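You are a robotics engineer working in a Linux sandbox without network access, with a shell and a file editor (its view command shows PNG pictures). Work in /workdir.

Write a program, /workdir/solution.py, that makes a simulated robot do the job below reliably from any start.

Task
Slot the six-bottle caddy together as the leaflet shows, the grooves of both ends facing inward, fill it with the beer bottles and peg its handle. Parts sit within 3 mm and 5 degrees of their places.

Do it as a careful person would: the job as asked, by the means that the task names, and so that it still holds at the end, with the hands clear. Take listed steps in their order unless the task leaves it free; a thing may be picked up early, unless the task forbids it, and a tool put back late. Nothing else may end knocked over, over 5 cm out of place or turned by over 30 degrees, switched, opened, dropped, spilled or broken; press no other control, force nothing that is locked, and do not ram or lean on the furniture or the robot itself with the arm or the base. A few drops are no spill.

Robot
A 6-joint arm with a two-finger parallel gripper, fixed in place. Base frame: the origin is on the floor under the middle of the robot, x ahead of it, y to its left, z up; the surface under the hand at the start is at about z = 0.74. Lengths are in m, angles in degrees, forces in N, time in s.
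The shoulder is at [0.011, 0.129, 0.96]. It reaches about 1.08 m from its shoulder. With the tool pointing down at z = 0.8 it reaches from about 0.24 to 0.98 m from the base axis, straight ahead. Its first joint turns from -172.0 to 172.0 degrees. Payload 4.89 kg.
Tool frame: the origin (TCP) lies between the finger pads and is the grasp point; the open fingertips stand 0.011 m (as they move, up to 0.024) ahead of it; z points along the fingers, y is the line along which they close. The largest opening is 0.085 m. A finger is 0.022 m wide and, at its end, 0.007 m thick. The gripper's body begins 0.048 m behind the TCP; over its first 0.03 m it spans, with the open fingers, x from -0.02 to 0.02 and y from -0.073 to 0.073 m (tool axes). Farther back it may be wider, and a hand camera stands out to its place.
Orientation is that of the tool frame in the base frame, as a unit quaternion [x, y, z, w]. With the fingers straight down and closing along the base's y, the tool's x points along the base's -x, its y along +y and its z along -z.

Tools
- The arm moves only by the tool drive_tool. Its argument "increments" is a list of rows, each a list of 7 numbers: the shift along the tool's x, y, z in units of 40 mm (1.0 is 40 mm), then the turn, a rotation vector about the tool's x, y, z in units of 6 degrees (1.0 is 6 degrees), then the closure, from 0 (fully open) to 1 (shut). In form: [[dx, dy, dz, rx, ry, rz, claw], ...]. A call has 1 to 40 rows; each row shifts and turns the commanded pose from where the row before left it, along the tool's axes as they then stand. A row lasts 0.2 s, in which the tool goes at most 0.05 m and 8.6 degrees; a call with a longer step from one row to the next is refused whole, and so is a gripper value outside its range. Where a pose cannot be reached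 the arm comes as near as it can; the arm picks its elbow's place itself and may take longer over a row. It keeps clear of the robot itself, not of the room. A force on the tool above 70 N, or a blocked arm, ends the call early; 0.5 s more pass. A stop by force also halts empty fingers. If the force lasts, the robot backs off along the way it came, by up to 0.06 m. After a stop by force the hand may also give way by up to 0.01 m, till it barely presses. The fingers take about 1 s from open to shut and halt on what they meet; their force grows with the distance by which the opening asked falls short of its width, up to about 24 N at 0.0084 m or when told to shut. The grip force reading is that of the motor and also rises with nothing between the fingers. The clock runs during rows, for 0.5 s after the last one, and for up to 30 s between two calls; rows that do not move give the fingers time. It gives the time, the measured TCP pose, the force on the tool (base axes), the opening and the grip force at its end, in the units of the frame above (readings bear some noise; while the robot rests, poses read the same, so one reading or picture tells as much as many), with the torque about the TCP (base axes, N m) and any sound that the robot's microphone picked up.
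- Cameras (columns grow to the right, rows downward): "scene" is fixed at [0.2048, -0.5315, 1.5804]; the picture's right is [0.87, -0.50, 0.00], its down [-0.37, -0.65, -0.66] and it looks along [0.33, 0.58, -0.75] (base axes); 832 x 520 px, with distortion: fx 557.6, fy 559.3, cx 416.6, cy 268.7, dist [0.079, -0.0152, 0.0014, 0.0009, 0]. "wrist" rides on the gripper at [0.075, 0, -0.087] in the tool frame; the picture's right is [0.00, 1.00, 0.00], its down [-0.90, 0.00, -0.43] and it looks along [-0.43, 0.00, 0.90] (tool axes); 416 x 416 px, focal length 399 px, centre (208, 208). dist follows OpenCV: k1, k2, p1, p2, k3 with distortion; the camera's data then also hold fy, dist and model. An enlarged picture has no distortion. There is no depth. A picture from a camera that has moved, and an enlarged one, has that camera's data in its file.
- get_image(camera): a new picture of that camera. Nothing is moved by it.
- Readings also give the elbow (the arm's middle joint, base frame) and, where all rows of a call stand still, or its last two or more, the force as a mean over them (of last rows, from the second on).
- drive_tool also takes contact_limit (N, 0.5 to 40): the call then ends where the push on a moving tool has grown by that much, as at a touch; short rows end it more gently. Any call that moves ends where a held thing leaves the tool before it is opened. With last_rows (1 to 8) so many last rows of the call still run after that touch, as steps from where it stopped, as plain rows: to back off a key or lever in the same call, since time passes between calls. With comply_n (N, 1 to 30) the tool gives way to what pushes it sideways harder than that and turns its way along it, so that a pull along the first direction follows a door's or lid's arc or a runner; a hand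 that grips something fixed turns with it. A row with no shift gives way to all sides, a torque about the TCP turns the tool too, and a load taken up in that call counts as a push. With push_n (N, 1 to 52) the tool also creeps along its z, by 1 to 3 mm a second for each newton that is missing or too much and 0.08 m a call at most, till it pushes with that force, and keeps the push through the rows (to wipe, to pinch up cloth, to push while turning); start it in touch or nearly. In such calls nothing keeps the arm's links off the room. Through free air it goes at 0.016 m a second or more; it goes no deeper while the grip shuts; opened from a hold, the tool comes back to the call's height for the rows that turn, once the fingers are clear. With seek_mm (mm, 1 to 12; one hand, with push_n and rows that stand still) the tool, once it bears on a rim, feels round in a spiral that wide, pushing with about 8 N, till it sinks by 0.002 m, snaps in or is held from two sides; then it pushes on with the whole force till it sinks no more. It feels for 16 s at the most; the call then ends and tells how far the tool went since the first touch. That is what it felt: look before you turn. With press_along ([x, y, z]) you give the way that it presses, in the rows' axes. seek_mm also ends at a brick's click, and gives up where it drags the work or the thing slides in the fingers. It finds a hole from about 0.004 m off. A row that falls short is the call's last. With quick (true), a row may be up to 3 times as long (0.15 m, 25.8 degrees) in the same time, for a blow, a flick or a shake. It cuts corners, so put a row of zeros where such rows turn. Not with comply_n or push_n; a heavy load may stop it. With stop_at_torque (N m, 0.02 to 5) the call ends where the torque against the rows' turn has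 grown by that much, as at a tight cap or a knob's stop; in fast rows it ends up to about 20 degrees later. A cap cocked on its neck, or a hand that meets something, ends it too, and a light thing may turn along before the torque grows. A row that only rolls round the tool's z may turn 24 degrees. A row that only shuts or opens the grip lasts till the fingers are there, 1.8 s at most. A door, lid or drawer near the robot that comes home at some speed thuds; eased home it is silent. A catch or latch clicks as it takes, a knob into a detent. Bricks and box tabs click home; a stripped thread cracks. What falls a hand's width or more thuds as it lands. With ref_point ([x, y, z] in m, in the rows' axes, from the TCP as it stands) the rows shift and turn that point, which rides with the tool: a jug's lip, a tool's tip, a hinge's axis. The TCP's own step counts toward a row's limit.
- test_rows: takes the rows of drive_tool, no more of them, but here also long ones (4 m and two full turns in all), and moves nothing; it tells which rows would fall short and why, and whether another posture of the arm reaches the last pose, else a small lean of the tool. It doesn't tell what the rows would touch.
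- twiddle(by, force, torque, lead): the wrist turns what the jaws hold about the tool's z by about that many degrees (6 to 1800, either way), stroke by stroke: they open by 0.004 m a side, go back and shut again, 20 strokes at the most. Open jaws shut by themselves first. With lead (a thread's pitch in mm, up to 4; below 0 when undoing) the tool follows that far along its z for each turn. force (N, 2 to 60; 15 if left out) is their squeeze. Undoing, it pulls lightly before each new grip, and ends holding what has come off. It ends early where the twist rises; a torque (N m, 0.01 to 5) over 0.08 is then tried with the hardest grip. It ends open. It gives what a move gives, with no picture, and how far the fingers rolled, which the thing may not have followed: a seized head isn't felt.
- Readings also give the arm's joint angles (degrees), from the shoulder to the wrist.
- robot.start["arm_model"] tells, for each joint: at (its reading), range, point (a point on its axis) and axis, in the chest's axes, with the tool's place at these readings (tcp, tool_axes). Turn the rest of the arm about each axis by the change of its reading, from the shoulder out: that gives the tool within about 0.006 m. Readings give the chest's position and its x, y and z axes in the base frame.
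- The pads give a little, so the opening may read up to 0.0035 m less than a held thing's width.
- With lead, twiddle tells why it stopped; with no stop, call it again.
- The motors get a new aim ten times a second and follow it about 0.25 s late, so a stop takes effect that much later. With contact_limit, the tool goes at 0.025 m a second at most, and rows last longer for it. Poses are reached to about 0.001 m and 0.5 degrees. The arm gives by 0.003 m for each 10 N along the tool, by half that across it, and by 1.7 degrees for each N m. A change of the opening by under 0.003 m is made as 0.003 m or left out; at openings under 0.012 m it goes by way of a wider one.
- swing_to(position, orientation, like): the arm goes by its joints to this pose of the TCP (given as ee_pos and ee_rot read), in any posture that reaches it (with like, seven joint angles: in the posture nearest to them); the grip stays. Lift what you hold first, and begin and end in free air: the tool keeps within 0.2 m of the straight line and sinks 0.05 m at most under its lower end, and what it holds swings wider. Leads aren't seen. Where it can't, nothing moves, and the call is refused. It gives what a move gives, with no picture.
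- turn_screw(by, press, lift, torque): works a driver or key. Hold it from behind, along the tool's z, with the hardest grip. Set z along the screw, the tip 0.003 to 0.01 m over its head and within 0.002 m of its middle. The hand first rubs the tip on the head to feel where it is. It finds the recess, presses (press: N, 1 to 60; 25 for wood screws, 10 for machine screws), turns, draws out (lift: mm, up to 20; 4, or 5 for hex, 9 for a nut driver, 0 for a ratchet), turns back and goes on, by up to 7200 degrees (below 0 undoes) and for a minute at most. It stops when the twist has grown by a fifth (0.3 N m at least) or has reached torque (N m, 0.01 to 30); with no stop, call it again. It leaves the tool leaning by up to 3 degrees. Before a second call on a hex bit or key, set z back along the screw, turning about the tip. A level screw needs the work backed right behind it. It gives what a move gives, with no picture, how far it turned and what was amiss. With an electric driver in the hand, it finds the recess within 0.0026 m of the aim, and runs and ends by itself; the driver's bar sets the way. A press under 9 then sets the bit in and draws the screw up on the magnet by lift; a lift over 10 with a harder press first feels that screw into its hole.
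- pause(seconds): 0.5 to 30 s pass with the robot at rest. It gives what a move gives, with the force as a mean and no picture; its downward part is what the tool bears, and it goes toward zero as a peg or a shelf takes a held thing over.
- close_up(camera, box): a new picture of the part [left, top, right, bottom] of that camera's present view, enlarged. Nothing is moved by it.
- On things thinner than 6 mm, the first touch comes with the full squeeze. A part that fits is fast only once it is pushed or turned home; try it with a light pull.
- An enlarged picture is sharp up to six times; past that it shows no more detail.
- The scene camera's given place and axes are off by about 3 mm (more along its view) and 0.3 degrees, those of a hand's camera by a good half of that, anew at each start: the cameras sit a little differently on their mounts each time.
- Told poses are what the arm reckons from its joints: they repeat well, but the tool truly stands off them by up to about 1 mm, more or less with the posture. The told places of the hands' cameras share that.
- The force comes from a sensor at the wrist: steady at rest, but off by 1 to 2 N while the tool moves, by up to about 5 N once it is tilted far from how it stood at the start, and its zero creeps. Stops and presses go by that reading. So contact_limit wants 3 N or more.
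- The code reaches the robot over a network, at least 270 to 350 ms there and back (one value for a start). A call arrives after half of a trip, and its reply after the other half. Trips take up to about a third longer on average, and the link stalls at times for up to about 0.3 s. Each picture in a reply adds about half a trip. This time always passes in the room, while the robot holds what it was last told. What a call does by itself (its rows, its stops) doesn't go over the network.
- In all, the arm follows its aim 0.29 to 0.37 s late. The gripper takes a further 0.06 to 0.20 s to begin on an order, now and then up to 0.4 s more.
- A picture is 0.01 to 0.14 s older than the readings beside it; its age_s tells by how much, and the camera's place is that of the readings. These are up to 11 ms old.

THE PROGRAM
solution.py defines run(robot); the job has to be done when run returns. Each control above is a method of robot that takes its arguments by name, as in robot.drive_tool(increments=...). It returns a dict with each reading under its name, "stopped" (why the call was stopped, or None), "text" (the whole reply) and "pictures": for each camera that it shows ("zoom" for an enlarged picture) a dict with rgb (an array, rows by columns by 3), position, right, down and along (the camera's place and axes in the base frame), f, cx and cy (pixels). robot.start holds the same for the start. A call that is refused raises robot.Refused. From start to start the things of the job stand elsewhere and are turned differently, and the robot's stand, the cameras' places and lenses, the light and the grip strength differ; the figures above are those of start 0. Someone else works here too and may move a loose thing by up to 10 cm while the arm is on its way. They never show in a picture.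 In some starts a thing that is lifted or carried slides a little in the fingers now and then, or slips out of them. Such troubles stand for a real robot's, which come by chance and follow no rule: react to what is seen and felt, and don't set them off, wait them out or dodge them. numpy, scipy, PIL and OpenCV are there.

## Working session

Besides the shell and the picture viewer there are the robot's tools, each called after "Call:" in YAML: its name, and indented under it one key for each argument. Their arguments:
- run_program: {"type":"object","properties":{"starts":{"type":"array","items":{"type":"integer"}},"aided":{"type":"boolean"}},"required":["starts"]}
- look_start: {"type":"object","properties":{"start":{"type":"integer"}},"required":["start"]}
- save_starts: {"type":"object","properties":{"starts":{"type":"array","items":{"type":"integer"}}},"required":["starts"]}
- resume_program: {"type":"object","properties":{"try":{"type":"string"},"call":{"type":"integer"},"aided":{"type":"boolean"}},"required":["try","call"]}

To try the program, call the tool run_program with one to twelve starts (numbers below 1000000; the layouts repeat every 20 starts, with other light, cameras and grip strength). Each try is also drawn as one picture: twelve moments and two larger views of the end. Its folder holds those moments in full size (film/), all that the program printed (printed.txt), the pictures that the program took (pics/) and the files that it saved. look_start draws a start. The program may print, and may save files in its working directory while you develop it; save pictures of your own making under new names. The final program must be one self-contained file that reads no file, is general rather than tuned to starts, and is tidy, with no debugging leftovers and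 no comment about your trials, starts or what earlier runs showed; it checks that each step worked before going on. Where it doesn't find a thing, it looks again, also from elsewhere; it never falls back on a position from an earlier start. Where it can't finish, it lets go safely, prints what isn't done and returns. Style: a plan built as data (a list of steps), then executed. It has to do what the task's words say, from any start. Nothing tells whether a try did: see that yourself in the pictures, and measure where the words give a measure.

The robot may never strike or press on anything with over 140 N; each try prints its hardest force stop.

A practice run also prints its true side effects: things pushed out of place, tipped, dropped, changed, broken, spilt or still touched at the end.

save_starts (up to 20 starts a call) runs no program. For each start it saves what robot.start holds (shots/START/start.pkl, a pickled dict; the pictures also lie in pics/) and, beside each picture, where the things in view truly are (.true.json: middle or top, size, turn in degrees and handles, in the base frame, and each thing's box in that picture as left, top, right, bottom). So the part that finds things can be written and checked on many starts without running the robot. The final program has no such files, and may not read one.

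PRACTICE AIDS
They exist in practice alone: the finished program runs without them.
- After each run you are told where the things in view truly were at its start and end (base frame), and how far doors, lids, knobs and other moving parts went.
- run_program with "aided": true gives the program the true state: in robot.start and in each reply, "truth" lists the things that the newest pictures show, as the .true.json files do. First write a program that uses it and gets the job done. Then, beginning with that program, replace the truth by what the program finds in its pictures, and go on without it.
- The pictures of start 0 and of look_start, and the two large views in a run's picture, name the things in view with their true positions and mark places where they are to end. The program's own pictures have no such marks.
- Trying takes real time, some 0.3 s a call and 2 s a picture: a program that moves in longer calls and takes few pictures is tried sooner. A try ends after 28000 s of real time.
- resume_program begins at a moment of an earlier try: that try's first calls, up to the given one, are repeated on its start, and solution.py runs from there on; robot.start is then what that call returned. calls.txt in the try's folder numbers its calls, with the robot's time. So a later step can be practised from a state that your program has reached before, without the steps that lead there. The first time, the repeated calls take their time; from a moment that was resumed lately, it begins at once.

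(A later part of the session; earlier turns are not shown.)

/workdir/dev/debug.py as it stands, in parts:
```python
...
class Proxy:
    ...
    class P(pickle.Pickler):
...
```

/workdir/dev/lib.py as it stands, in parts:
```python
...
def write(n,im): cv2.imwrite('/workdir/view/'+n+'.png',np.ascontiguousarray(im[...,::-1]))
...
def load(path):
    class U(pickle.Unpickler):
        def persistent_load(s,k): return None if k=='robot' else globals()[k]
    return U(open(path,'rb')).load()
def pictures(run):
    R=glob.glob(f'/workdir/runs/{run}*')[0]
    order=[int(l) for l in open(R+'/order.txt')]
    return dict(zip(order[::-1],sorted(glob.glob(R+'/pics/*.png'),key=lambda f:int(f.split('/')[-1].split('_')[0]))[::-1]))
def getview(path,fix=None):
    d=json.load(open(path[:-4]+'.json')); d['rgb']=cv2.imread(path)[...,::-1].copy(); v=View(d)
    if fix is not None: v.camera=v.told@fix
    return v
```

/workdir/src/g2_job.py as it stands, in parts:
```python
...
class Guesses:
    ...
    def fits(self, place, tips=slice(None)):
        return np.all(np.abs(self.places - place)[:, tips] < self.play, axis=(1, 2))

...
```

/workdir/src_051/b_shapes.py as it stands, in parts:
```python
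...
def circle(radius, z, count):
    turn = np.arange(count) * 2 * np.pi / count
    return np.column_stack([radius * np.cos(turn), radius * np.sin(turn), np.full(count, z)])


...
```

```bash
cd /workdir; cat dev/debug.py; cat dev/lib.py; cat dev/show.py; cat /tmp/v.py; cat /tmp/aw.py; ls runs; df -h /workdir | tail -1
```

```text
# ---- development wrapper
import pickle,sys,os,time,traceback,io
np.set_printoptions(precision=2,suppress=True,linewidth=200)
LOG=open('log.txt','w'); ORDER=open('order.txt','w'); FITS=open('fits.pkl','wb'); TRUTH=open('truth.pkl','wb')
def log(*a): print(*a,file=LOG,flush=True)
class Proxy:
    def __init__(s,r,n=0): s.r=r; s.n=n; s.start=r.start
    def __getattr__(s,k):
        f=getattr(s.r,k)
        if k=='Refused': return f
        def g(**kw):
            s.n+=1; out=f(**kw)
            for p in (out.get('pictures') or {}).values(): p['n']=s.n; ORDER.write(f'{s.n}\n'); ORDER.flush()
            if out.get('pictures') and out.get('truth'): pickle.dump((s.n,JOB[0].arm.pose if JOB else None,out['truth']),TRUTH); TRUTH.flush()
            if k=='drive_tool':
                rows=np.array(kw['increments']); o={a:b for a,b in kw.items() if a!='increments'}
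                snd={a:b for a,b in out.items() if a not in KNOWN}
                log(f"   d{s.n} t{out['time']:.0f} r{len(rows)}",np.round(np.array(out['ee_pos'])*1000,1),'F',np.array(out['contact_force']),'M',np.array(out['wrist_torque'])+np.cross(Rotation.from_quat(out['ee_rot']).as_matrix()[:,2]*.142,out['contact_force']),'w%.1f'%(out['width']*1000),o or '',(out['stopped'] or '')[:60],snd or '',EXTRA(out))
            return out
        return g
KNOWN={'stopped','text','time','ee_pos','ee_rot','contact_force','wrist_torque','width','grip_force','joint angles','elbow','chest position','chest axes','pictures','truth','mean force',"joints allow a turn about the tool's z of"}
EXTRA=lambda out:''
_print=print
_vinit=View.__init__
def vinit(s,p): _vinit(s,p); s.n=p.get('n',0)
View.__init__=vinit
_adjust=adjust
def adjust(sightings,bl,sigmas,reaches):
    t=time.time(); f=_adjust(sightings,bl,sigmas,reaches)
    recs=[]
    for v,sh,pl in sightings:
        a=visible_edges(v,sh,pl(f.values),[*bl,*[(s,at(f.values)) for w,s,at in sightings if w.rgb is v.rgb and at is not pl]]); recs.append((v.n,a[1].astype('f4')))
    inner=any(f.name in ('new_hold','scour') for f in traceback.extract_stack(limit=7))
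    if not inner: pickle.dump(recs,FITS); FITS.flush()
    if len(reaches) and not QUIET and not inner and sys._getframe(2).f_code.co_name not in ('<genexpr>',) and sys._getframe(3).f_code.co_name not in ('<genexpr>','spot','slid'): log('  fit',sorted({v.n for v,*_ in sightings}),*[f.values[i:i+6] for i in range(6*(len(f.values)>12 or len(sightings)==2),len(f.values),6)],'sup',(f.agreed/(f.shown+3)),f.shown.astype(int),'%.1fs'%(time.time()-t))
    return f
QUIET=False
def trace(cls,name,after):
    f=getattr(cls,name)
    def g(s,*a,**k):
        r=f(s,*a,**k); after(s,r,*a,**k); return r
    setattr(cls,name,g)
trace(Fitting,'feel',lambda s,r,level,*a:log('  feel',[int(i) for i in r],'level %.1f left %.1f'%(level,s.left()),'miss',s.miss().ravel(),'felt',vector(s.felt)))
trace(Fitting,'align',lambda s,r,left,*a:log('  align',s.arm.robot.n,s.miss(left).ravel()))
trace(Fitting,'advance',lambda s,r,left,*a,**k:log('  advance %.1f -> %.1f'%(left,s.left())))
trace(Job,'choose',lambda s,r,parts,grips,*a:log('  choose',r[0].pose[:3,3],'grip',[i for i,g in enumerate(grips) if g is r[1]],'roll',round(roll(r[0].pose@r[1]))))
NAMED={k:v for k,v in list(globals().items()) if isinstance(v,(Shape,Kind))}
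def save(job,i,extra=None):
    nm={id(v):k for k,v in NAMED.items()}
    class P(pickle.Pickler):
        def persistent_id(s,o):
            if id(o) in nm: return nm[id(o)]
            if isinstance(o,Proxy): return 'robot'
            if isinstance(o,type) and o.__name__ in ('Job','Arm','Room','Thing','Shape','View','Fitting'): return o.__name__
    P(open(f'state{i}.pkl' if extra is None else f'{i}.pkl','wb')).dump((job,job.arm.robot.n if extra is None else extra))
View.__getstate__=lambda s:{k:v for k,v in s.__dict__.items() if k not in ('tone','layers','unexplained')}
def _setstate(s,d): s.__dict__.update(d); s.tone=cv2.GaussianBlur(np.sqrt(s.rgb.astype(np.float32)+8),(0,0),0.7); s.layers=[s.tone]; s.unexplained=np.ones(s.rgb.shape[:2],np.float32)
View.__setstate__=_setstate
_match=Site.match
def match(s,*a):
    save(s,f'match{a[2].n}',a); return _match(s,*a)
Site.match=match
JOB=[]
def restore(path,robot):
    class U(pickle.Unpickler):
        def persistent_load(s,k): return robot if k=='robot' else globals()[k]
    job,robot.n=U(open(path,'rb')).load(); job.__dict__.setdefault('least_support',0.6); return job
_recover=Job.recover
def recover(s,e):
    if e:
        r=s.arm.robot; log('TROUBLE',r.n,repr(e)); print(STEP[0],r.n,e); save(s,f'trouble{r.n}',STEP[0])
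        r.get_image(camera='wrist'); r.get_image(camera='scene')
    _recover(s,e)
Job.recover=recover
trace(Site,'new_hold',lambda s,r,n,f,b:r and log('  SLID' if travel(s.load[0].shape,s.gripped,s.load[1])>2.5 else '  rehold',n.n,'show'*b,vector(inverse(pose(z=14))@s.gripped@inverse(s.load[1])@pose(z=14))[[0,2,4]]))
STEP=[0]
def run(robot):
    robot=Proxy(robot); first=0
    pending=[]
    if RESUME and RESUME[1]>30:
        job=restore(f'/workdir/runs/{RESUME[0]}/trouble{RESUME[1]}.pkl',robot); first,robot.n=robot.n,RESUME[1]
        pending=[Missing('resumed',[t for t in job.room.things if t.kind and t.base is None][0])]
    elif RESUME: job=restore(f'/workdir/runs/{RESUME[0]}/state{RESUME[1]}.pkl',robot); first=RESUME[1]
    else: job=Job(robot)
    t0=time.time(); JOB.append(job)
    try:
        for i,(name,action,*args) in list(enumerate(PLAN))[first:LAST]:
            STEP[0]=i; save(job,i); log(f'STEP {i} {name} call {robot.n} real {time.time()-t0:.0f} cpu {time.process_time():.0f}')
            def act(*a):
                if pending: raise pending.pop()
                return action(*a)
            e=carry_out(job,act,args)
            if e: log('GAVE UP',repr(e)); print('gave up',i,e); break
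        else: save(job,i+1); print('done')
        log(f'END call {robot.n} real {time.time()-t0:.0f} cpu {time.process_time():.0f}')
        job.recover(None); job.withdraw(); robot.get_image(camera='scene')
    except Exception as e:
        log('FAILED',traceback.format_exc()); print('step',STEP,repr(e))
import glob,pickle,sys,time,json
exec(''.join(open(f).read() for f in sorted(glob.glob('/workdir/src/[a-h]*.py'))))
np.set_printoptions(precision=2,suppress=True,linewidth=170)
def toolpose(r):
    T=np.eye(4); T[:3,:3]=Rotation.from_quat(r['ee_rot']).as_matrix(); T[:3,3]=np.array(r['ee_pos'])*1000; return T
def draw(view,bodies,k=2,blockers=()):
    im=cv2.resize(view.rgb,None,fx=k,fy=k,interpolation=cv2.INTER_CUBIC)
    for shape,T in bodies:
        px=visible_edges(view,shape,T,list(blockers))[1]
        for p in px: cv2.circle(im,(int((p[0]*k-.5)*16),int((p[1]*k-.5)*16)),12,(0,255,0),-1,cv2.LINE_AA,4)
    return im
def write(n,im): cv2.imwrite('/workdir/view/'+n+'.png',np.ascontiguousarray(im[...,::-1]))
def grid(ims,c):
    ims=list(ims)
    while len(ims)%c: ims.append(np.zeros_like(ims[0]))
    return np.vstack([np.hstack(ims[i:i+c]) for i in range(0,len(ims),c)])
def _setstate(s,d): s.__dict__.update(d); s.tone=cv2.GaussianBlur(np.sqrt(s.rgb.astype(np.float32)+8),(0,0),0.7); s.layers=[s.tone]; s.unexplained=np.ones(s.rgb.shape[:2],np.float32)
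View.__setstate__=_setstate
def load(path):
    class U(pickle.Unpickler):
        def persistent_load(s,k): return None if k=='robot' else globals()[k]
    return U(open(path,'rb')).load()
def pictures(run):
    R=glob.glob(f'/workdir/runs/{run}*')[0]
    order=[int(l) for l in open(R+'/order.txt')]
    return dict(zip(order[::-1],sorted(glob.glob(R+'/pics/*.png'),key=lambda f:int(f.split('/')[-1].split('_')[0]))[::-1]))
def getview(path,fix=None):
    d=json.load(open(path[:-4]+'.json')); d['rgb']=cv2.imread(path)[...,::-1].copy(); v=View(d)
    if fix is not None: v.camera=v.told@fix
    return v
# usage: show.py run n [n ...]: pictures with the last fit that used them
import sys,pickle,glob,cv2,numpy as np
run=glob.glob(f'/workdir/runs/{sys.argv[1]}*')[0]; want=[int(a) for a in sys.argv[2:]]
f=open(run+'/fits.pkl','rb'); last={}
while True:
    try: recs=pickle.load(f)
    except Exception: break
    for n in {n for n,_ in recs}: last[n]=[p for m,p in recs if m==n]
order=[int(l) for l in open(run+'/order.txt')]; files=dict(zip(order[::-1],sorted(glob.glob(run+'/pics/*.png'),key=lambda f:int(f.split('/')[-1].split('_')[0]))[::-1]))
ims=[]; k=1.5 if len(want)<=4 else 1
for n in want:
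    im=cv2.imread(files[n]); im=cv2.resize(im,None,fx=k,fy=k,interpolation=cv2.INTER_CUBIC)
    for P,c in zip(last.get(n,[]),[(0,255,0),(255,255,0),(255,0,255)]*9):
        for p in P: cv2.circle(im,(int((p[0]*k-.5)*16),int((p[1]*k-.5)*16)),12,c,-1,cv2.LINE_AA,4)
    cv2.putText(im,str(n),(4,16),0,.5,(0,255,255)); s=416*k/im.shape[0] if im.shape[0]==im.shape[1] else 416*k*1.3/im.shape[1]; im=cv2.resize(im,None,fx=s,fy=s,interpolation=cv2.INTER_AREA); cv=np.zeros((int(416*k)+1,int(416*k*1.3)+2,3),np.uint8); cv[:im.shape[0],:im.shape[1]]=im; ims.append(cv)
c=2 if len(want)<=4 else 3
c=min(c,len(ims))
while len(ims)%c: ims.append(np.zeros_like(ims[0]))
cv2.imwrite('/workdir/view/p.png',np.vstack([np.hstack(ims[i:i+c]) for i in range(0,len(ims),c)]))
import sys; sys.path.insert(0,'/workdir/dev')
exec(open('/workdir/dev/lib.py').read())
ims=[]
for a in sys.argv[1:]:
    run,ns=a.split(':'); P=pictures(run)
    for k in ns.split(','):
        k=min(n for n in P if n>=int(k)); im=cv2.resize(getview(P[k]).rgb,(400,400)); cv2.putText(im,str(k),(4,16),0,.5,(0,255,255)); ims.append(im)
write('p',grid(ims,min(4,len(ims))))
import sys; sys.path.insert(0,'/workdir/dev')
exec(open('/workdir/dev/lib.py').read())
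def log(*a): pass
def case(a):
    run,n=a.split(':'); R=glob.glob(f'/workdir/runs/{run}*')[0]; job,step=load(f'{R}/trouble{n}.pkl')
    return job,step,[t for t in job.room.things if t.kind and t.base is None][0]
if __name__=='__main__':
  for a in sys.argv[1:]:
    job,step,part=case(a); kind=part.kind; print(a,kind.name,part.pose[:3,3],'z axis',part.pose[:3,2],'in tray',(inverse(part.home[0].pose)@part.pose)[:3,3])
    for nm,gs in (('grip',kind.grips),('side',kind.side_holds)):
      out=[]
      for g in gs:
        best=(-1000,)
        for T in kind.turned(part.pose):
            tool=T@g
            g1=job.room.gaps([along(tool,z=-s*STANDOFF) for s in (0,.5,1)],kind.opening(g),but=[part],most=8).min()
            g2=job.room.gaps([W@g for W in kind.way_out(T)],kind.width(g),but=[part],most=8).min()
            best=max(best,(round(min(g1,g2),1),round(g1,1),round(g2,1)))
        out.append(tuple(map(float,best[1:])))
      print(' ',nm,out)
051_start134
051_start136
051_start139
051_start143
051_start144
051_start145
051_start146
051_start147
051_start148
051_start149
051_start150
051_start151
052_start134
052_start152
052_start153
052_start154
052_start155
052_start156
052_start157
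052_start158
052_start159
052_start160
052_start161
052_start162
/dev/vda        252G   14G   68G  17% /
```

```bash
cd /workdir; d=$(ls -d runs/052*159*); echo $d; awk '/^STEP 20/,0' $d/log.txt | cut -c1-220 | head -120
```

```text
runs/052_start159
STEP 20 peg call 861 real 1905 cpu 184
  choose [643.86 -95.62 788.26] grip [0] roll 0
   d862 t1936 r36 [644.5 -95.4 845.7] F [-1.   1.1 -1. ] M [ 0.06 -0.03  0.01] w26.0    
  fit [863, 864] [ 0.56  1.82  0.68 -0.01 -0.02  0.12] sup [0.97 0.79] [ 91 307] 0.1s
  fit [865] [ 0.73 -0.76 -0.01  0.    0.   -0.  ] sup [0.91] [54] 0.0s
   d866 t1941 r9 [645.4 -94.9 801.7] F [-0.9  0.3 -0.8] M [ 0.04 -0.03  0.02] w26.0 {'contact_limit': 6}   
  fit [867] [-0.24 -0.22 -0.11  0.    0.    0.  ] sup [0.83] [62] 0.0s
   d868 t1943 r1 [645.4 -94.9 801.7] F [-1.   0.9 -0.1] M [ 0.08 -0.08  0.01] w12.7    
   d869 t1946 r7 [645.5 -95.  827. ] F [-1.2  1.  -1.5] M [ 0.03 -0.01  0.  ] w12.7    
   d871 t1953 r28 [ 667.5  253.2 1036.1] F [-0.9  0.6 -0.8] M [ 0.05 -0.03  0.02] w12.7    
  fit [872, 873] [ 0.64  0.75 -0.    0.02  0.01  0.02] [ 0.13  0.09  0.01 -0.05  0.17 -0.03] [ 0.02 -0.01 -0.    0.    0.05 -0.01] [ 1.1   0.26 -0.29  0.02  0.04  0.  ] sup [0.75 0.89 0.91 0.93 0.   0.96 0.67 0.51] [358 
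  fit [872, 873] [0.64 0.75 0.03 0.01 0.01 0.02] [ 0.13  0.08  0.01 -0.04  0.17 -0.03] [ 0.02 -0.01 -0.    0.    0.05 -0.01] [ 1.1   0.23 -0.31  0.02  0.04  0.  ] sup [0.75 0.89 0.92 0.94 0.   0.96 0.68 0.55] [360 518 12
  SLID 872 show [-1.82  3.51 -8.28]
  fit [872, 873] [ 0.01  0.03 -0.16  0.01  0.01 -0.  ] [ 0.08  0.04 -0.   -0.02 -0.01 -0.02] [ 0.02 -0.   -0.    0.   -0.01 -0.01] [ 0.05 -0.   -0.01  0.02 -0.02 -0.  ] sup [0.76 0.89 0.88 0.93 0.   0.96 0.72 0.9 ] [365 
   d874 t1960 r16 [ 668.   252.4 1023.1] F [-0.3  0.7 -1.6] M [ 0.04 -0.04  0.02] w12.7    
  fit [875, 876] [-0.41 -0.2   0.2   0.   -0.01  0.03] [ 0.05  0.07  0.01 -0.02 -0.    0.02] [ 0.02 -0.01 -0.    0.    0.09 -0.01] [ 0.23  0.1  -0.01 -0.    0.    0.15] [ 0.18  0.09  0.02 -0.02 -0.02 -0.  ] sup [0.66 0.9
  fit [875, 876] [-0.41 -0.2   0.21  0.   -0.01  0.03] [ 0.05  0.07  0.01 -0.02 -0.    0.02] [ 0.02 -0.01 -0.    0.    0.09 -0.01] [ 0.24  0.12 -0.   -0.    0.    0.15] [ 0.18  0.09  0.02 -0.02 -0.02 -0.  ] sup [0.65 0.9
   d877 t1966 r6 [ 668.8  252.5 1011.9] F [-0.3  0.3 -0.8] M [ 0.04 -0.02  0.02] w12.7    
   d879 t1968 r4 [ 668.7  252.8 1010.9] F [-0.3  0.7 -1.3] M [ 0.02 -0.02  0.03] w12.7    
   d880 t1970 r4 [ 668.3  252.8 1011.8] F [-0.4  0.3 -1.1] M [ 0.04 -0.03  0.01] w12.7    
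  align 880 [-0.08  0.22  0.42]
   d881 t1972 r2 [ 668.6  252.7 1004.7] F [-0.3  0.2  2.9] M [0.04 0.13 0.03] w12.7    
  feel [0] level 15.5 left 13.8 miss [ 0.23  0.23 13.82] felt [0. 0. 0. 0. 0. 0.]
   d882 t1973 r3 [ 668.6  252.8 1009.3] F [ 0.   0.7 -1. ] M [ 0.03 -0.03  0.01] w12.7    
  fit [883, 884] [ 0.29  0.06  0.24 -0.   -0.02  0.03] [ 0.06  0.08  0.   -0.02  0.05  0.03] [ 0.02  0.   -0.    0.    0.05 -0.  ] [ 0.41 -0.1   0.02  0.   -0.01  0.13] [ 0.11  0.13  0.01 -0.   -0.01  0.  ] sup [0.63 0.9
  fit [883, 884] [ 0.29  0.07  0.24 -0.   -0.02  0.03] [ 0.06  0.08  0.   -0.01  0.05  0.03] [ 0.01  0.   -0.    0.    0.05 -0.  ] [ 0.41 -0.09  0.02  0.   -0.01  0.12] [ 0.09  0.13  0.01 -0.01 -0.01  0.  ] sup [0.64 0.9
   d885 t1978 r5 [ 667.6  252.8 1012. ] F [-0.5  0.4 -1. ] M [ 0.04 -0.03  0.02] w12.7    
   d886 t1980 r4 [ 668.6  253.2 1011.7] F [ 0.   0.4 -1.9] M [ 0.05 -0.03  0.01] w12.7    
   d887 t1982 r4 [ 667.8  253.1 1011.5] F [ 0.5  0.7 -2. ] M [ 0.03 -0.04  0.  ] w12.7    
  align 887 [-0.16 -0.07  0.01]
   d888 t1984 r2 [ 668.1  253.3 1004.9] F [-1.3  0.6  3.2] M [0.04 0.22 0.03] w12.7    
  feel [0] level 15.5 left 13.9 miss [ 0.05  0.33 13.91] felt [ 0.07 -0.31 -0.    0.    0.   -0.06]
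   d889 t1986 r3 [ 667.5  253.1 1009.5] F [ 0.2  0.5 -1.6] M [ 0.04 -0.04 -0.  ] w12.7    
  fit [890, 891] [-0.02 -0.47  0.   -0.01 -0.01 -0.06] [ 0.07  0.04  0.   -0.01  0.12  0.04] [ 0.02 -0.01 -0.    0.    0.09 -0.01] [ 0.25  1.04  0.03  0.   -0.   -0.15] [ 0.15  0.16  0.05 -0.   -0.04  0.  ] sup [0.69 0.9
  fit [890, 891] [-0.02 -0.47 -0.02 -0.01 -0.01 -0.05] [ 0.07  0.05  0.   -0.01  0.11  0.04] [ 0.02 -0.01 -0.    0.    0.08 -0.01] [ 0.25  1.04  0.03  0.   -0.   -0.16] [ 0.15  0.13  0.05  0.   -0.04  0.  ] sup [0.69 0.9
   d892 t1990 r5 [ 668.1  253.8 1011.4] F [-0.3  0.1 -1.4] M [ 0.04 -0.04 -0.  ] w12.7    
   d893 t1992 r4 [ 668.6  252.9 1011.4] F [-0.3  0.7 -1.2] M [ 0.02 -0.04  0.01] w12.7    
  align 894 [ 0.18 -0.11  0.39]
   d895 t1994 r2 [ 668.5  253.1 1004.6] F [-0.8  0.1  2.8] M [0.07 0.16 0.02] w12.7    
  feel [0] level 15.5 left 13.9 miss [ 0.19 -0.01 13.9 ] felt [ 0.68 -0.06 -0.    0.    0.   -0.18]
   d896 t1996 r3 [ 668.9  253.2 1009. ] F [-0.6  0.3 -1.2] M [ 0.03 -0.03 -0.  ] w12.7    
  fit [897, 898] [-0.31  0.25  0.24 -0.   -0.01  0.02] [ 0.06  0.04  0.   -0.    0.01  0.04] [ 0.02 -0.   -0.    0.    0.08 -0.  ] [-0.08 -0.86  0.06 -0.   -0.   -0.1 ] [ 0.13  0.09 -0.   -0.01 -0.02 -0.  ] sup [0.66 0.9
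  fit [897, 898] [-0.31  0.25  0.24 -0.   -0.01  0.02] [ 0.06  0.04  0.   -0.    0.    0.03] [ 0.02 -0.   -0.    0.    0.07 -0.01] [-0.08 -0.88  0.06  0.   -0.   -0.09] [ 0.13  0.09 -0.   -0.01 -0.02 -0.  ] sup [0.66 0.9
   d899 t2001 r5 [ 667.5  252.8 1012. ] F [-0.1  0.6 -1.1] M [ 0.04 -0.03 -0.  ] w12.7    
   d900 t2003 r4 [ 668.   253.5 1011.8] F [-0.3  0.2 -1.3] M [ 0.04 -0.04 -0.  ] w12.7    
   d901 t2005 r4 [ 667.5  253.3 1010.9] F [ 0.2  0.8 -0.9] M [ 0.04 -0.03  0.01] w12.7    
  align 901 [-0.25 -0.01 -0.64]
   d902 t2006 r2 [ 667.3  253.8 1004.9] F [-0.1  0.5  1.2] M [0.02 0.04 0.02] w12.7    
   d903 t2008 r2 [ 668.1  253.4 1004.2] F [ 0.4  0.2 13. ] M [0.09 0.17 0.01] w12.7    
  feel [0] level 15.5 left 13.2 miss [ 0.49  0.4  13.15] felt [-0.81 -0.08  0.    0.    0.   -0.37]
   d904 t2009 r3 [ 667.9  253.3 1004.5] F [-0.1  0.7  0. ] M [ 0.03 -0.08  0.02] w12.7    
  fit [905, 906] [ 0.17  0.22 -0.   -0.01 -0.01  0.02] [ 0.06  0.06  0.   -0.01  0.04  0.03] [ 0.02 -0.   -0.    0.    0.09 -0.  ] [0.44 0.7  0.02 0.   0.   0.17] [ 0.14  0.09  0.08  0.   -0.02 -0.  ] sup [0.64 0.98 0.9 
  fit [905, 906] [ 0.19  0.23 -0.02 -0.01 -0.01  0.02] [ 0.06  0.06  0.   -0.02  0.04  0.03] [ 0.02  0.   -0.    0.    0.09 -0.  ] [ 0.42  0.66  0.02  0.   -0.    0.17] [ 0.14  0.09  0.07 -0.   -0.02 -0.  ] sup [0.64 0.9
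   d907 t2015 r6 [ 666.9  254.  1012.2] F [ 0.   0.1 -1.2] M [ 0.04 -0.04 -0.  ] w12.7    
   d908 t2017 r4 [ 668.4  253.9 1011. ] F [-0.2  0.7 -1.8] M [ 0.04 -0.03  0.01] w12.7    
   d909 t2018 r4 [ 667.8  254.6 1011. ] F [ 0.2  0.3 -1.4] M [ 0.02 -0.05  0.02] w12.7    
   d910 t2020 r4 [ 668.3  253.8 1011. ] F [-0.2  0.7 -0.8] M [ 0.02 -0.04  0.01] w12.7    
   d911 t2022 r4 [ 667.2  253.8 1010.8] F [-0.2  1.3 -0.9] M [ 0.03 -0.03  0.01] w12.7    
   d912 t2024 r4 [ 667.5  254.3 1011.2] F [-0.2  0.9 -1.4] M [ 0.03 -0.02 -0.01] w12.7    
  align 912 [-0.27  0.2  -0.05]
   d913 t2026 r2 [ 667.9  254.4 1004.5] F [-1.3  0.   2. ] M [0.03 0.14 0.02] w12.7    
  feel [0] level 15.5 left 13.7 miss [ 0.08  0.42 13.75] felt [ 0.34  0.43 -0.    0.    0.    0.03]
   d914 t2027 r3 [ 667.9  254.5 1009.7] F [-0.3  0.  -1.6] M [ 0.02 -0.03  0.  ] w12.7    
  fit [915, 916] [ 0.09 -0.39  0.03 -0.   -0.02  0.01] [0.05 0.03 0.   0.   0.06 0.03] [ 0.02  0.   -0.    0.    0.08 -0.01] [-0.18 -0.78  0.04 -0.   -0.01  0.06] [ 0.12  0.12  0.1   0.01 -0.05  0.  ] sup [0.66 0.99 0.9 
  fit [915, 916] [ 0.1  -0.39  0.06 -0.   -0.02  0.01] [0.05 0.03 0.   0.   0.06 0.03] [ 0.02 -0.   -0.    0.    0.08 -0.01] [-0.18 -0.65  0.04  0.   -0.01 -0.  ] [ 0.11  0.11  0.09  0.01 -0.05  0.  ] sup [0.66 0.99 0.9 
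   d917 t2032 r5 [ 669.2  252.8 1012.1] F [-0.5  0.3 -1.7] M [ 0.02 -0.03  0.01] w12.7    
   d918 t2034 r4 [ 669.4  254.4 1010.8] F [-0.6  0.1 -1.3] M [ 0.04 -0.02  0.  ] w12.7    
   d919 t2036 r4 [ 669.3  253.1 1010.9] F [-0.4  0.3 -1.2] M [ 0.02 -0.03  0.01] w12.7    
   d920 t2038 r4 [ 669.5  253.3 1011.2] F [-0.2  0.5 -1.8] M [ 0.03 -0.02  0.02] w12.7    
  align 920 [ 0.14 -0.24 -0.16]
   d921 t2039 r2 [ 669.8  253.6 1004.6] F [-0.7  0.4  1.7] M [0.03 0.03 0.04] w12.7    
  feel [0] level 15.5 left 13.7 miss [ 0.34  0.14 13.74] felt [ 1.12  0.33  0.    0.    0.   -0.16]
   d922 t2041 r3 [ 669.5  253.5 1010.1] F [-0.4  0.8 -1.9] M [ 0.03 -0.03 -0.01] w12.7    
  fit [923, 924] [ 0.06  0.31  0.04 -0.   -0.   -0.05] [ 0.07  0.06  0.   -0.01  0.09  0.05] [ 0.03 -0.02 -0.    0.01  0.11 -0.01] [-0.    0.03  0.01  0.   -0.   -0.2 ] [ 0.08  0.07  0.07 -0.01 -0.05 -0.  ] sup [0.69 0.9
  fit [923, 924] [ 0.04  0.3   0.04 -0.01 -0.   -0.06] [ 0.07  0.06  0.   -0.01  0.08  0.05] [ 0.03 -0.03 -0.    0.01  0.12 -0.01] [ 0.01  0.04  0.01  0.   -0.   -0.2 ] [ 0.07  0.07  0.07 -0.01 -0.05 -0.  ] sup [0.69 0.9
   d925 t2046 r4 [ 668.2  253.5 1011.5] F [-0.5  0.2 -1.6] M [ 0.03 -0.02  0.01] w12.7    
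   d926 t2048 r4 [ 667.7  252.2 1011.5] F [-0.4  0.6 -1.7] M [ 0.01 -0.02  0.03] w12.7    
   d927 t2050 r4 [ 668.1  252.7 1011.3] F [-0.3  0.4 -1.2] M [ 0.03 -0.03  0.01] w12.7    
  align 927 [ 0.19 -0.14 -0.15]
   d928 t2051 r2 [ 668.2  252.6 1004.4] F [-0.2  0.1  1. ] M [0.03 0.02 0.01] w12.7    
   d929 t2053 r2 [ 669.   252.7 1003.7] F [ 1.2  0.4 12.5] M [0.12 0.05 0.01] w12.7    
  feel [0] level 15.5 left 12.7 miss [ 1.27  0.26 12.73] felt [-0.22 -0.83  0.    0.    0.   -0.  ]
   d930 t2054 r3 [ 667.6  252.8 1005. ] F [-0.1  0.2 -1.2] M [ 0.02 -0.04  0.01] w12.7    
  fit [931, 932] [-0.06  0.01  0.04 -0.01 -0.01  0.05] [ 0.05  0.07  0.   -0.01  0.05  0.03] [ 0.01 -0.01 -0.    0.    0.05 -0.01] [-0.04  0.84 -0.    0.    0.01  0.23] [ 0.02  0.13  0.03 -0.03 -0.01  0.  ] sup [0.65 0.9
  fit [931, 932] [-0.05  0.02  0.04 -0.01 -0.01  0.05] [ 0.06  0.07  0.   -0.01  0.05  0.03] [ 0.01 -0.   -0.    0.    0.06 -0.01] [-0.04  0.83 -0.01  0.    0.01  0.23] [ 0.03  0.13  0.03 -0.03 -0.01  0.  ] sup [0.65 0.9
   d933 t2060 r6 [ 667.2  254.4 1012.2] F [-0.5  0.5 -2. ] M [ 0.02 -0.03  0.01] w12.7    
   d934 t2062 r4 [ 666.4  255.1 1011.1] F [-0.7  0.5 -1.2] M [ 0.03 -0.02  0.02] w12.7    
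   d935 t2064 r4 [ 666.5  255.  1011.3] F [-0.6  0.5 -1.6] M [ 0.04 -0.03  0.03] w12.7    
   d936 t2066 r4 [ 666.4  254.9 1011.1] F [-0.3  0.5 -1.1] M [ 0.03 -0.02  0.02] w12.7    
  align 936 [-0.23  0.19 -0.37]
   d937 t2067 r2 [ 666.5  254.9 1004.1] F [-0.7  0.4 -0.1] M [0.04 0.1  0.03] w12.7    
   d938 t2068 r2 [666.1 254.9 997.4] F [-0.6  0.3 -1.3] M [0.03 0.03 0.03] w12.7    
  feel [] level 15.5 left 6.4 miss [-0.65  0.06  6.44] felt [-0.6   0.84  0.    0.    0.   -0.36]
   d939 t2071 r8 [666.7 254.9 988.8] F [-0.8  0.4  9.5] M [0.08 0.28 0.03] w12.7 {'contact_limit': 12}   
  advance 0.0 -> -2.2
   d940 t2074 r1 [667.  254.8 989.1] F [-0.6  0.3 -1.4] M [ 0.02 -0.03  0.03] w27.6   {'heard': 'thud'} 
   d941 t2076 r6 [ 671.9  253.  1028. ] F [-0.4  0.8 -1.6] M [ 0.03 -0.02  0.01] w27.6    
  fit [942, 943] [ 0.11  0.09  0.26  0.02  0.01 -0.15] [ 0.13  0.05  0.01 -0.02  0.12  0.08] [ 0.02 -0.02 -0.    0.    0.05 -0.02] [ 1.29 -0.56  0.03 -0.    0.   -0.  ] sup [0.64 0.88 0.86 0.94 0.   0.96 0.49 0.26] [299 
  fit [942, 943] [-0.04  0.14  0.23  0.   -0.03 -0.1 ] [ 0.06  0.08  0.01 -0.03  0.05  0.05] [ 0.02 -0.02 -0.    0.01  0.09 -0.01] [ 0.33 -2.97  0.01 -0.   -0.   -0.  ] sup [0.65 0.87 0.84 0.95 0.   0.96 0.56 0.39] [298 
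   d944 t2084 r18 [ 664.3  251.2 1120.8] F [-0.8  0.8 -1.2] M [ 0.03 -0.03  0.  ] w27.6    
   d946 t2090 r22 [ 663.8  256.1 1121.4] F [-1.1  0.8 -1.3] M [ 0.02 -0.03 -0.01] w27.6    
  confirm [945, 947] [662.9  253.91 974.63  -0.14   0.13 -17.31] [0.51 0.52] 0.39
  placed [ 0.78  0.44  0.03 -0.    0.   -0.  ] floor [660.29 138.46 758.96   0.     0.02  87.81]
TROUBLE 947 Missing('the peg does not sit in its place')
   d950 t2093 r1 [ 663.9  256.1 1121.4] F [-1.2  0.5 -1.3] M [ 0.04 -0.02  0.  ] w27.6    
   d951 t2099 r28 [ 530.  -177.7 1169.8] F [-1.   0.5 -1.4] M [0.05 0.   0.  ] w27.6    
  fit [952, 953] sup [0.52 0.7 ] [155 277] 0.1s
  fit [952, 953] sup [0.37 0.54] [153 270] 0.1s
  fit [952, 953] sup [0.52 0.69] [155 277] 0.1s
  fit [952, 953] sup [0.43 0.36] [156 267] 0.1s
   d954 t2106 r17 [ 664.   251.7 1118.6] F [-0.9  0.9 -1. ] M [ 0.06 -0.03  0.  ] w27.6    
   d956 t2113 r23 [ 664.2  256.2 1120.7] F [-1.2  0.3 -1.2] M [ 0.04 -0.02 -0.  ] w27.6    
  confirm [955, 957] [662.7  256.61 966.45  -7.04  -1.84 -17.64] [0.65 0.69] 0.26
   d958 t2122 r37 [641.4 -95.7 935.4] F [-1.1  0.7 -1.7] M [ 0.04 -0.02 -0.01] w27.6    
   d960 t2130 r30 [641.6 -90.5 934.2] F [-1.2  0.7 -0.9] M [ 0.05 -0.02  0.  ] w27.6    
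  confirm [959, 961] [636.53 -94.4  788.83  -6.78  -8.65  10.25] [0.29 0.19] 0.07
   d962 t2136 r18 [ 623.5  254.7 1033.4] F [-0.7  0.4 -1.5] M [ 0.05 -0.03 -0.01] w27.6    
   d964 t2143 r18 [618.6 330.6 902.6] F [-1.4  0.3  0. ] M [ 0.08 -0.01 -0.01] w27.6    
   d966 t2151 r30 [ 599.7  -93.5 1034.2] F [-1.1  0.5 -1. ] M [ 0.05 -0.02  0.  ] w27.6    
   d968 t2158 r19 [ 763.   396.7 1031.4] F [-1.   1.  -1.3] M [ 0.04 -0.04 -0.01] w27.6    
```

```bash
cd /workdir; d=runs/052_start159; awk '/^STEP 20/,0' $d/log.txt | cut -c1-160 | tail -n +121 | head -60; python3 dev/show.py 052_start159 867 872 873 875 876 942
```

```text
   d970 t2164 r17 [852.5 510.2 903. ] F [-1.3  1.6 -2.2] M [ 0.07 -0.01  0.01] w27.6    
   d972 t2170 r21 [820.8 551.5 895.5] F [-2.6  1.7 -0.8] M [ 0.09 -0.02  0.  ] w27.6    
  confirm [971, 973] [ 872.58  549.76  747.29  121.85   11.05 -121.85] [0.45 0.34] 0.29
   d974 t2178 r29 [ 481.8  114.2 1033.2] F [-0.9  0.4 -0.5] M [ 0.05 -0.03  0.  ] w27.6    
   d976 t2183 r15 [ 823.   255.1 1032.2] F [-1.4  0.9 -1.1] M [ 0.02 -0.04  0.  ] w27.6    
   d978 t2191 r21 [819.9 483.3 901.6] F [-2.   1.  -0.4] M [ 0.07 -0.04 -0.01] w27.6    
   d980 t2196 r20 [789.3 440.2 895.8] F [-2.7  1.8 -1.3] M [ 0.09 -0.   -0.01] w27.6    
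  confirm [979, 981] [878.49 456.94 747.16 -32.62  85.64  32.62] [0.65 0.5 ] 0.33
   d982 t2202 r15 [ 622.8  453.7 1034.1] F [-0.5  0.6 -1.1] M [ 0.04 -0.03 -0.01] w27.6    
   d984 t2206 r8 [ 482.   396.  1034.3] F [-0.5  0.4 -0.6] M [ 0.04 -0.03 -0.  ] w27.6    
   d986 t2213 r22 [837.4 476.6 901.6] F [-2.   0.4 -0.5] M [ 0.08 -0.04  0.01] w27.6    
   d988 t2219 r21 [806.3 436.4 895.5] F [-2.5  1.6 -1.1] M [ 0.1  -0.01 -0.01] w27.6    
  confirm [987, 989] [881.9  410.61 747.11  75.14  65.31 -75.14] [0.52 0.53] 0.26
   d990 t2225 r22 [ 424.2  252.7 1035.4] F [-1.3  0.9 -1.3] M [ 0.05 -0.03 -0.  ] w27.6    
   d992 t2232 r18 [621.1 330.1 901.5] F [-2.5  1.   0.2] M [ 0.08 -0.02 -0.01] w27.6    
   d994 t2238 r24 [ 624.1   54.3 1035.4] F [-1.4  0.9 -1.3] M [ 0.03 -0.01 -0.  ] w27.6    
   d996 t2245 r8 [ 764.7  113.6 1033. ] F [-1.5  0.1 -0.6] M [ 0.03 -0.04 -0.  ] w27.6    
   d998 t2255 r26 [ 686.4  290.1 1034.3] F [-1.5  0.  -1.2] M [ 0.04 -0.04 -0.  ] w27.6    
   d1000 t2262 r19 [620.9 329.1 901.6] F [-1.7  0.3 -0.2] M [ 0.1  -0.01 -0.01] w27.6    
   d1002 t2268 r23 [ 665.2  -57.  1035.1] F [-1.1  0.5 -1.4] M [ 0.03 -0.02  0.01] w27.6    
   d1004 t2278 r38 [ 827.7  339.1 1034.7] F [-1.1  0.5 -1. ] M [ 0.03 -0.02 -0.01] w27.6    
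   d1005 t2280 r5 [ 827.5  359.3 1034. ] F [-1.2  0.4 -0.9] M [ 0.03 -0.04  0.01] w27.6    
   d1007 t2290 r37 [619.5 330.3 902.4] F [-1.6  0.7  0.4] M [ 0.09 -0.02  0.01] w27.6    
   d1009 t2298 r31 [892.7 479.2 901.2] F [-1.6  1.5 -2.3] M [0.06 0.   0.02] w27.6    
   d1011 t2304 r21 [862.3 519.7 896.2] F [-2.7  1.6 -0.5] M [ 0.11 -0.   -0.01] w27.6    
  confirm [1010, 1012] [926.37 497.43 747.15  97.28  45.74 -97.28] [0.57 0.38] 0.16
   d1013 t2312 r31 [ 544.5  150.5 1036.1] F [-1.4  0.6 -0.9] M [ 0.05 -0.01  0.01] w27.6    
   d1015 t2319 r16 [ 844.9  289.9 1035.4] F [-1.5  0.8 -0.9] M [ 0.03 -0.03 -0.  ] w27.6    
   d1017 t2325 r18 [ 686.9  490.6 1034.4] F [-1.2  0.4 -1.4] M [ 0.04 -0.04  0.01] w27.6    
   d1019 t2329 r8 [ 545.2  432.  1033.9] F [-1.2  0.6 -1.3] M [ 0.05 -0.01 -0.01] w27.6    
   d1021 t2333 r8 [ 486.3  290.3 1033.9] F [-1.4  0.4 -1.4] M [ 0.03 -0.    0.  ] w27.6    
   d1023 t2339 r19 [610.4 330.6 919.8] F [-2.3  0.5 -0.4] M [ 0.09 -0.02 -0.01] w27.6    
   d1025 t2345 r20 [579.6 289.1 913.2] F [-2.4  1.6 -1.1] M [ 0.1  -0.02  0.  ] w27.6    
  confirm [1024, 1026] [656.17 287.94 784.24   0.     0.     7.  ] [0.48 0.65] 0.16
   d1027 t2352 r26 [ 686.1   90.6 1034. ] F [-1.4  0.2 -1.3] M [ 0.04 -0.02 -0.01] w27.6    
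   d1029 t2357 r8 [ 827.7  149.3 1033.4] F [-1.2 -0.2 -1. ] M [ 0.01 -0.05 -0.01] w27.6    
GAVE UP Lost('the peg was not found where it can be taken')
END call 1030 real 2272 cpu 244
   d1031 t2361 r1 [ 827.9  149.5 1033.3] F [-1.6 -0.2 -1.2] M [ 0.02 -0.04 -0.  ] w27.6    
   d1032 t2370 r38 [ 471.2 -230.4 1150.2] F [-1.2  0.3 -1.4] M [ 0.04 -0.04 -0.01] w27.6    
   d1033 t2372 r8 [ 380.4 -249.7 1149.4] F [-0.9  0.3 -1.6] M [ 0.04 -0.02 -0.01] w27.6    
```

View /workdir/view/p.png

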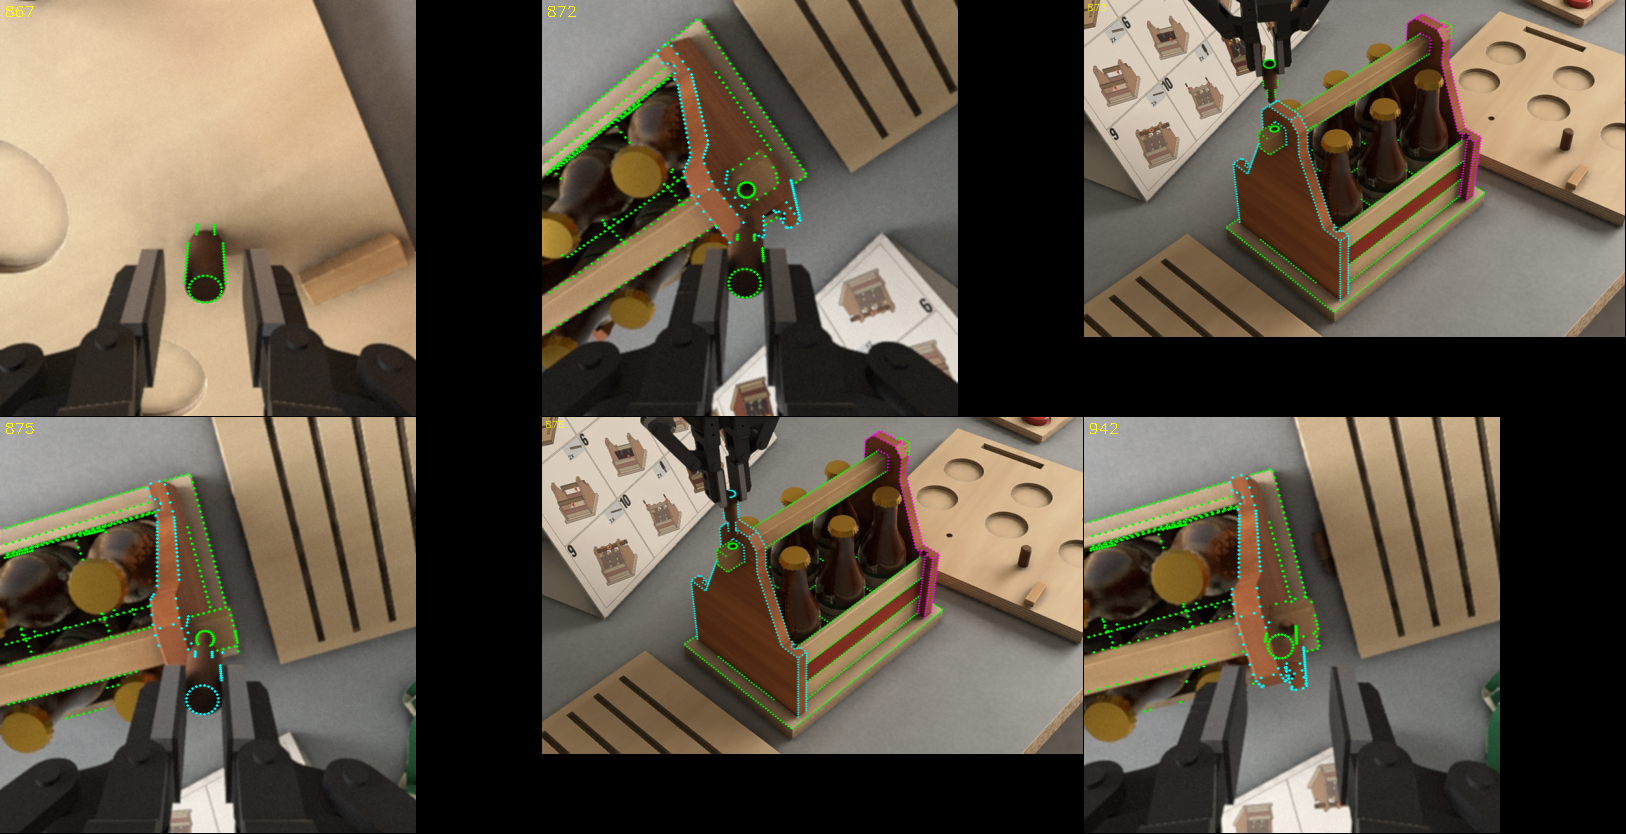

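```bash
cd /workdir; cat > /tmp/z.py <<'E'
import sys; sys.path.insert(0,'/workdir/dev')
exec(open('/workdir/dev/lib.py').read())
run=sys.argv[1]; P=pictures(run); R=glob.glob(f'/workdir/runs/{run}*')[0]
f=open(R+'/fits.pkl','rb'); last={}
while True:
    try: recs=pickle.load(f)
    except Exception: break
    for n in {n for n,_ in recs}: last[n]=[p for m,p in recs if m==n]
ims=[]
for n in map(int,sys.argv[2:]):
    v=getview(P[n]); pts=last[n][-1]; c=pts.mean(0); h=int(max(np.ptp(pts,axis=0).max()*0.9,60))
    x0,y0=int(c[0]-h),int(c[1]-h); k=400/(2*h)
    M=np.array([[k,0,-x0*k+0.5*k-0.5],[0,k,-y0*k+0.5*k-0.5]]); im=cv2.warpAffine(v.rgb,M,(400,400),flags=cv2.INTER_CUBIC)
    im=(255*(im/255.)**0.6).astype(np.uint8); raw=im.copy()
    for p in pts: cv2.circle(im,(int(((p[0]-x0)*k-.5)*16),int(((p[1]-y0)*k-.5)*16)),16,(0,255,0),-1,cv2.LINE_AA,4)
    cv2.putText(im,str(n),(4,16),0,.5,(255,255,0)); ims.append(np.vstack([raw,im]))
write('p',np.hstack(ims))
E
python3 /tmp/z.py 052_start159 872 873 876 932; grep -n "SLID\|rehold" runs/052*/log.txt | awk -F: '{print $1,$3}' | sed 's/runs.052_start//; s/.log.txt//' | head -70
```

```text
134   rehold 42 show [ 0.02  0.38 -0.07]
134   rehold 68 show [-0.26  0.3   0.15]
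134   SLID 71  [0.36 4.52 0.05]
134   rehold 94 show [-1.14  0.36 -0.17]
134   SLID 117 show [-0.52  2.04 -1.27]
134   rehold 141 show [-0.74  0.1  -0.03]
152   SLID 43 show [ 0.79  4.4  -0.34]
152   SLID 47  [-1.73  6.36  0.97]
152   rehold 102 show [-1.45  0.18 -0.07]
152   rehold 150 show [-0.52  0.4  -0.25]
152   SLID 225 show [-1.4   2.17  4.18]
153   rehold 43 show [-0.12  0.21  0.05]
153   rehold 69 show [-0.41  0.67  0.24]
153   rehold 153 show [-1.07  0.03 -0.03]
153   SLID 250 show [-0.24  2.92 -0.43]
153   rehold 284 show [-0.1  -0.04 -0.01]
153   SLID 361 show [-0.43  0.53  0.89]
153   rehold 403 show [-0.1   0.28  0.07]
153   rehold 443 show [-0.17  1.17  0.2 ]
153   rehold 476 show [ 0.05  0.31 -0.1 ]
153   rehold 506 show [ 0.29 -0.36 -0.07]
153   rehold 539 show [ 0.25 -0.33 -0.08]
153   rehold 571 show [-0.15  0.16  0.07]
153   rehold 603 show [ 0.67 -0.84 -0.2 ]
153   rehold 635 show [ 0.07 -0.07 -0.04]
153   rehold 667 show [ 0.34 -0.41 -0.09]
153   rehold 700 show [ 0.09  0.   -0.02]
153   rehold 790 show [-0.21  0.33  0.39]
153   rehold 857 show [-0.88  0.52  1.57]
154   SLID 90 show [-2.87 -0.04 -0.03]
154   rehold 153 show [-1.6   0.04 -0.  ]
154   SLID 224 show [-0.18  1.17  1.73]
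154   rehold 248 show [-1.06  0.12 -0.03]
154   SLID 346 show [-0.84 -9.09  0.23]
154   rehold 371 show [-0.15  0.21  0.07]
154   rehold 438 show [-1.29  1.05 -0.13]
154   SLID 470 show [-1.55  2.72  0.43]
154   rehold 569 show [ 0.1  -0.15 -0.03]
154   rehold 600 show [ 0.25 -0.42 -0.07]
154   rehold 632 show [ 0.3  -0.4  -0.09]
154   SLID 667 show [-1.98  1.8   0.07]
154   rehold 773 show [-0.9   1.18  2.54]
154   rehold 801 show [-0.31  0.52  2.83]
155   rehold 42 show [-0.68 -0.23  0.32]
155   rehold 72 show [-0.08  0.1   0.04]
155   rehold 131 show [-0.75 -0.    0.03]
155   rehold 159 show [-1.25  0.64 -0.19]
155   SLID 210 show [-1.24  2.51  4.08]
155   SLID 403 show [-0.51  2.12  0.98]
155   SLID 432 show [-1.08  4.48 -1.78]
155   rehold 477 show [-0.63  0.52  0.42]
155   rehold 506 show [ 0.41  0.18 -0.1 ]
155   rehold 602 show [ 0.1  -0.13 -0.02]
155   SLID 703  [-1.42  3.13  0.35]
155   rehold 733 show [-0.   -0.01 -0.02]
155   rehold 820 show [-0.23  0.3   2.65]
156   rehold 95 show [-0.26  0.47  0.15]
156   rehold 138 show [-0.75  0.67  0.24]
156   rehold 164 show [-1.85 -0.06  0.15]
156   rehold 234 show [-0.05  0.46 -0.16]
156   rehold 306 show [-0.04  0.53 -0.1 ]
156   rehold 340 show [-0.05  0.1   0.03]
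156   rehold 483 show [-0.36 -1.26  0.72]
156   rehold 511 show [-0.1   0.7   0.23]
156   rehold 551 show [ 0.19  1.89 -0.41]
156   rehold 582 show [-0.98  1.13  0.11]
156   rehold 614  [ 0.86 -0.48 -0.08]
156   rehold 644 show [ 0.05 -0.07 -0.02]
156   rehold 712 show [-0.1   0.11  0.03]
156   rehold 744 show [ 0.19 -0.25 -0.06]
```

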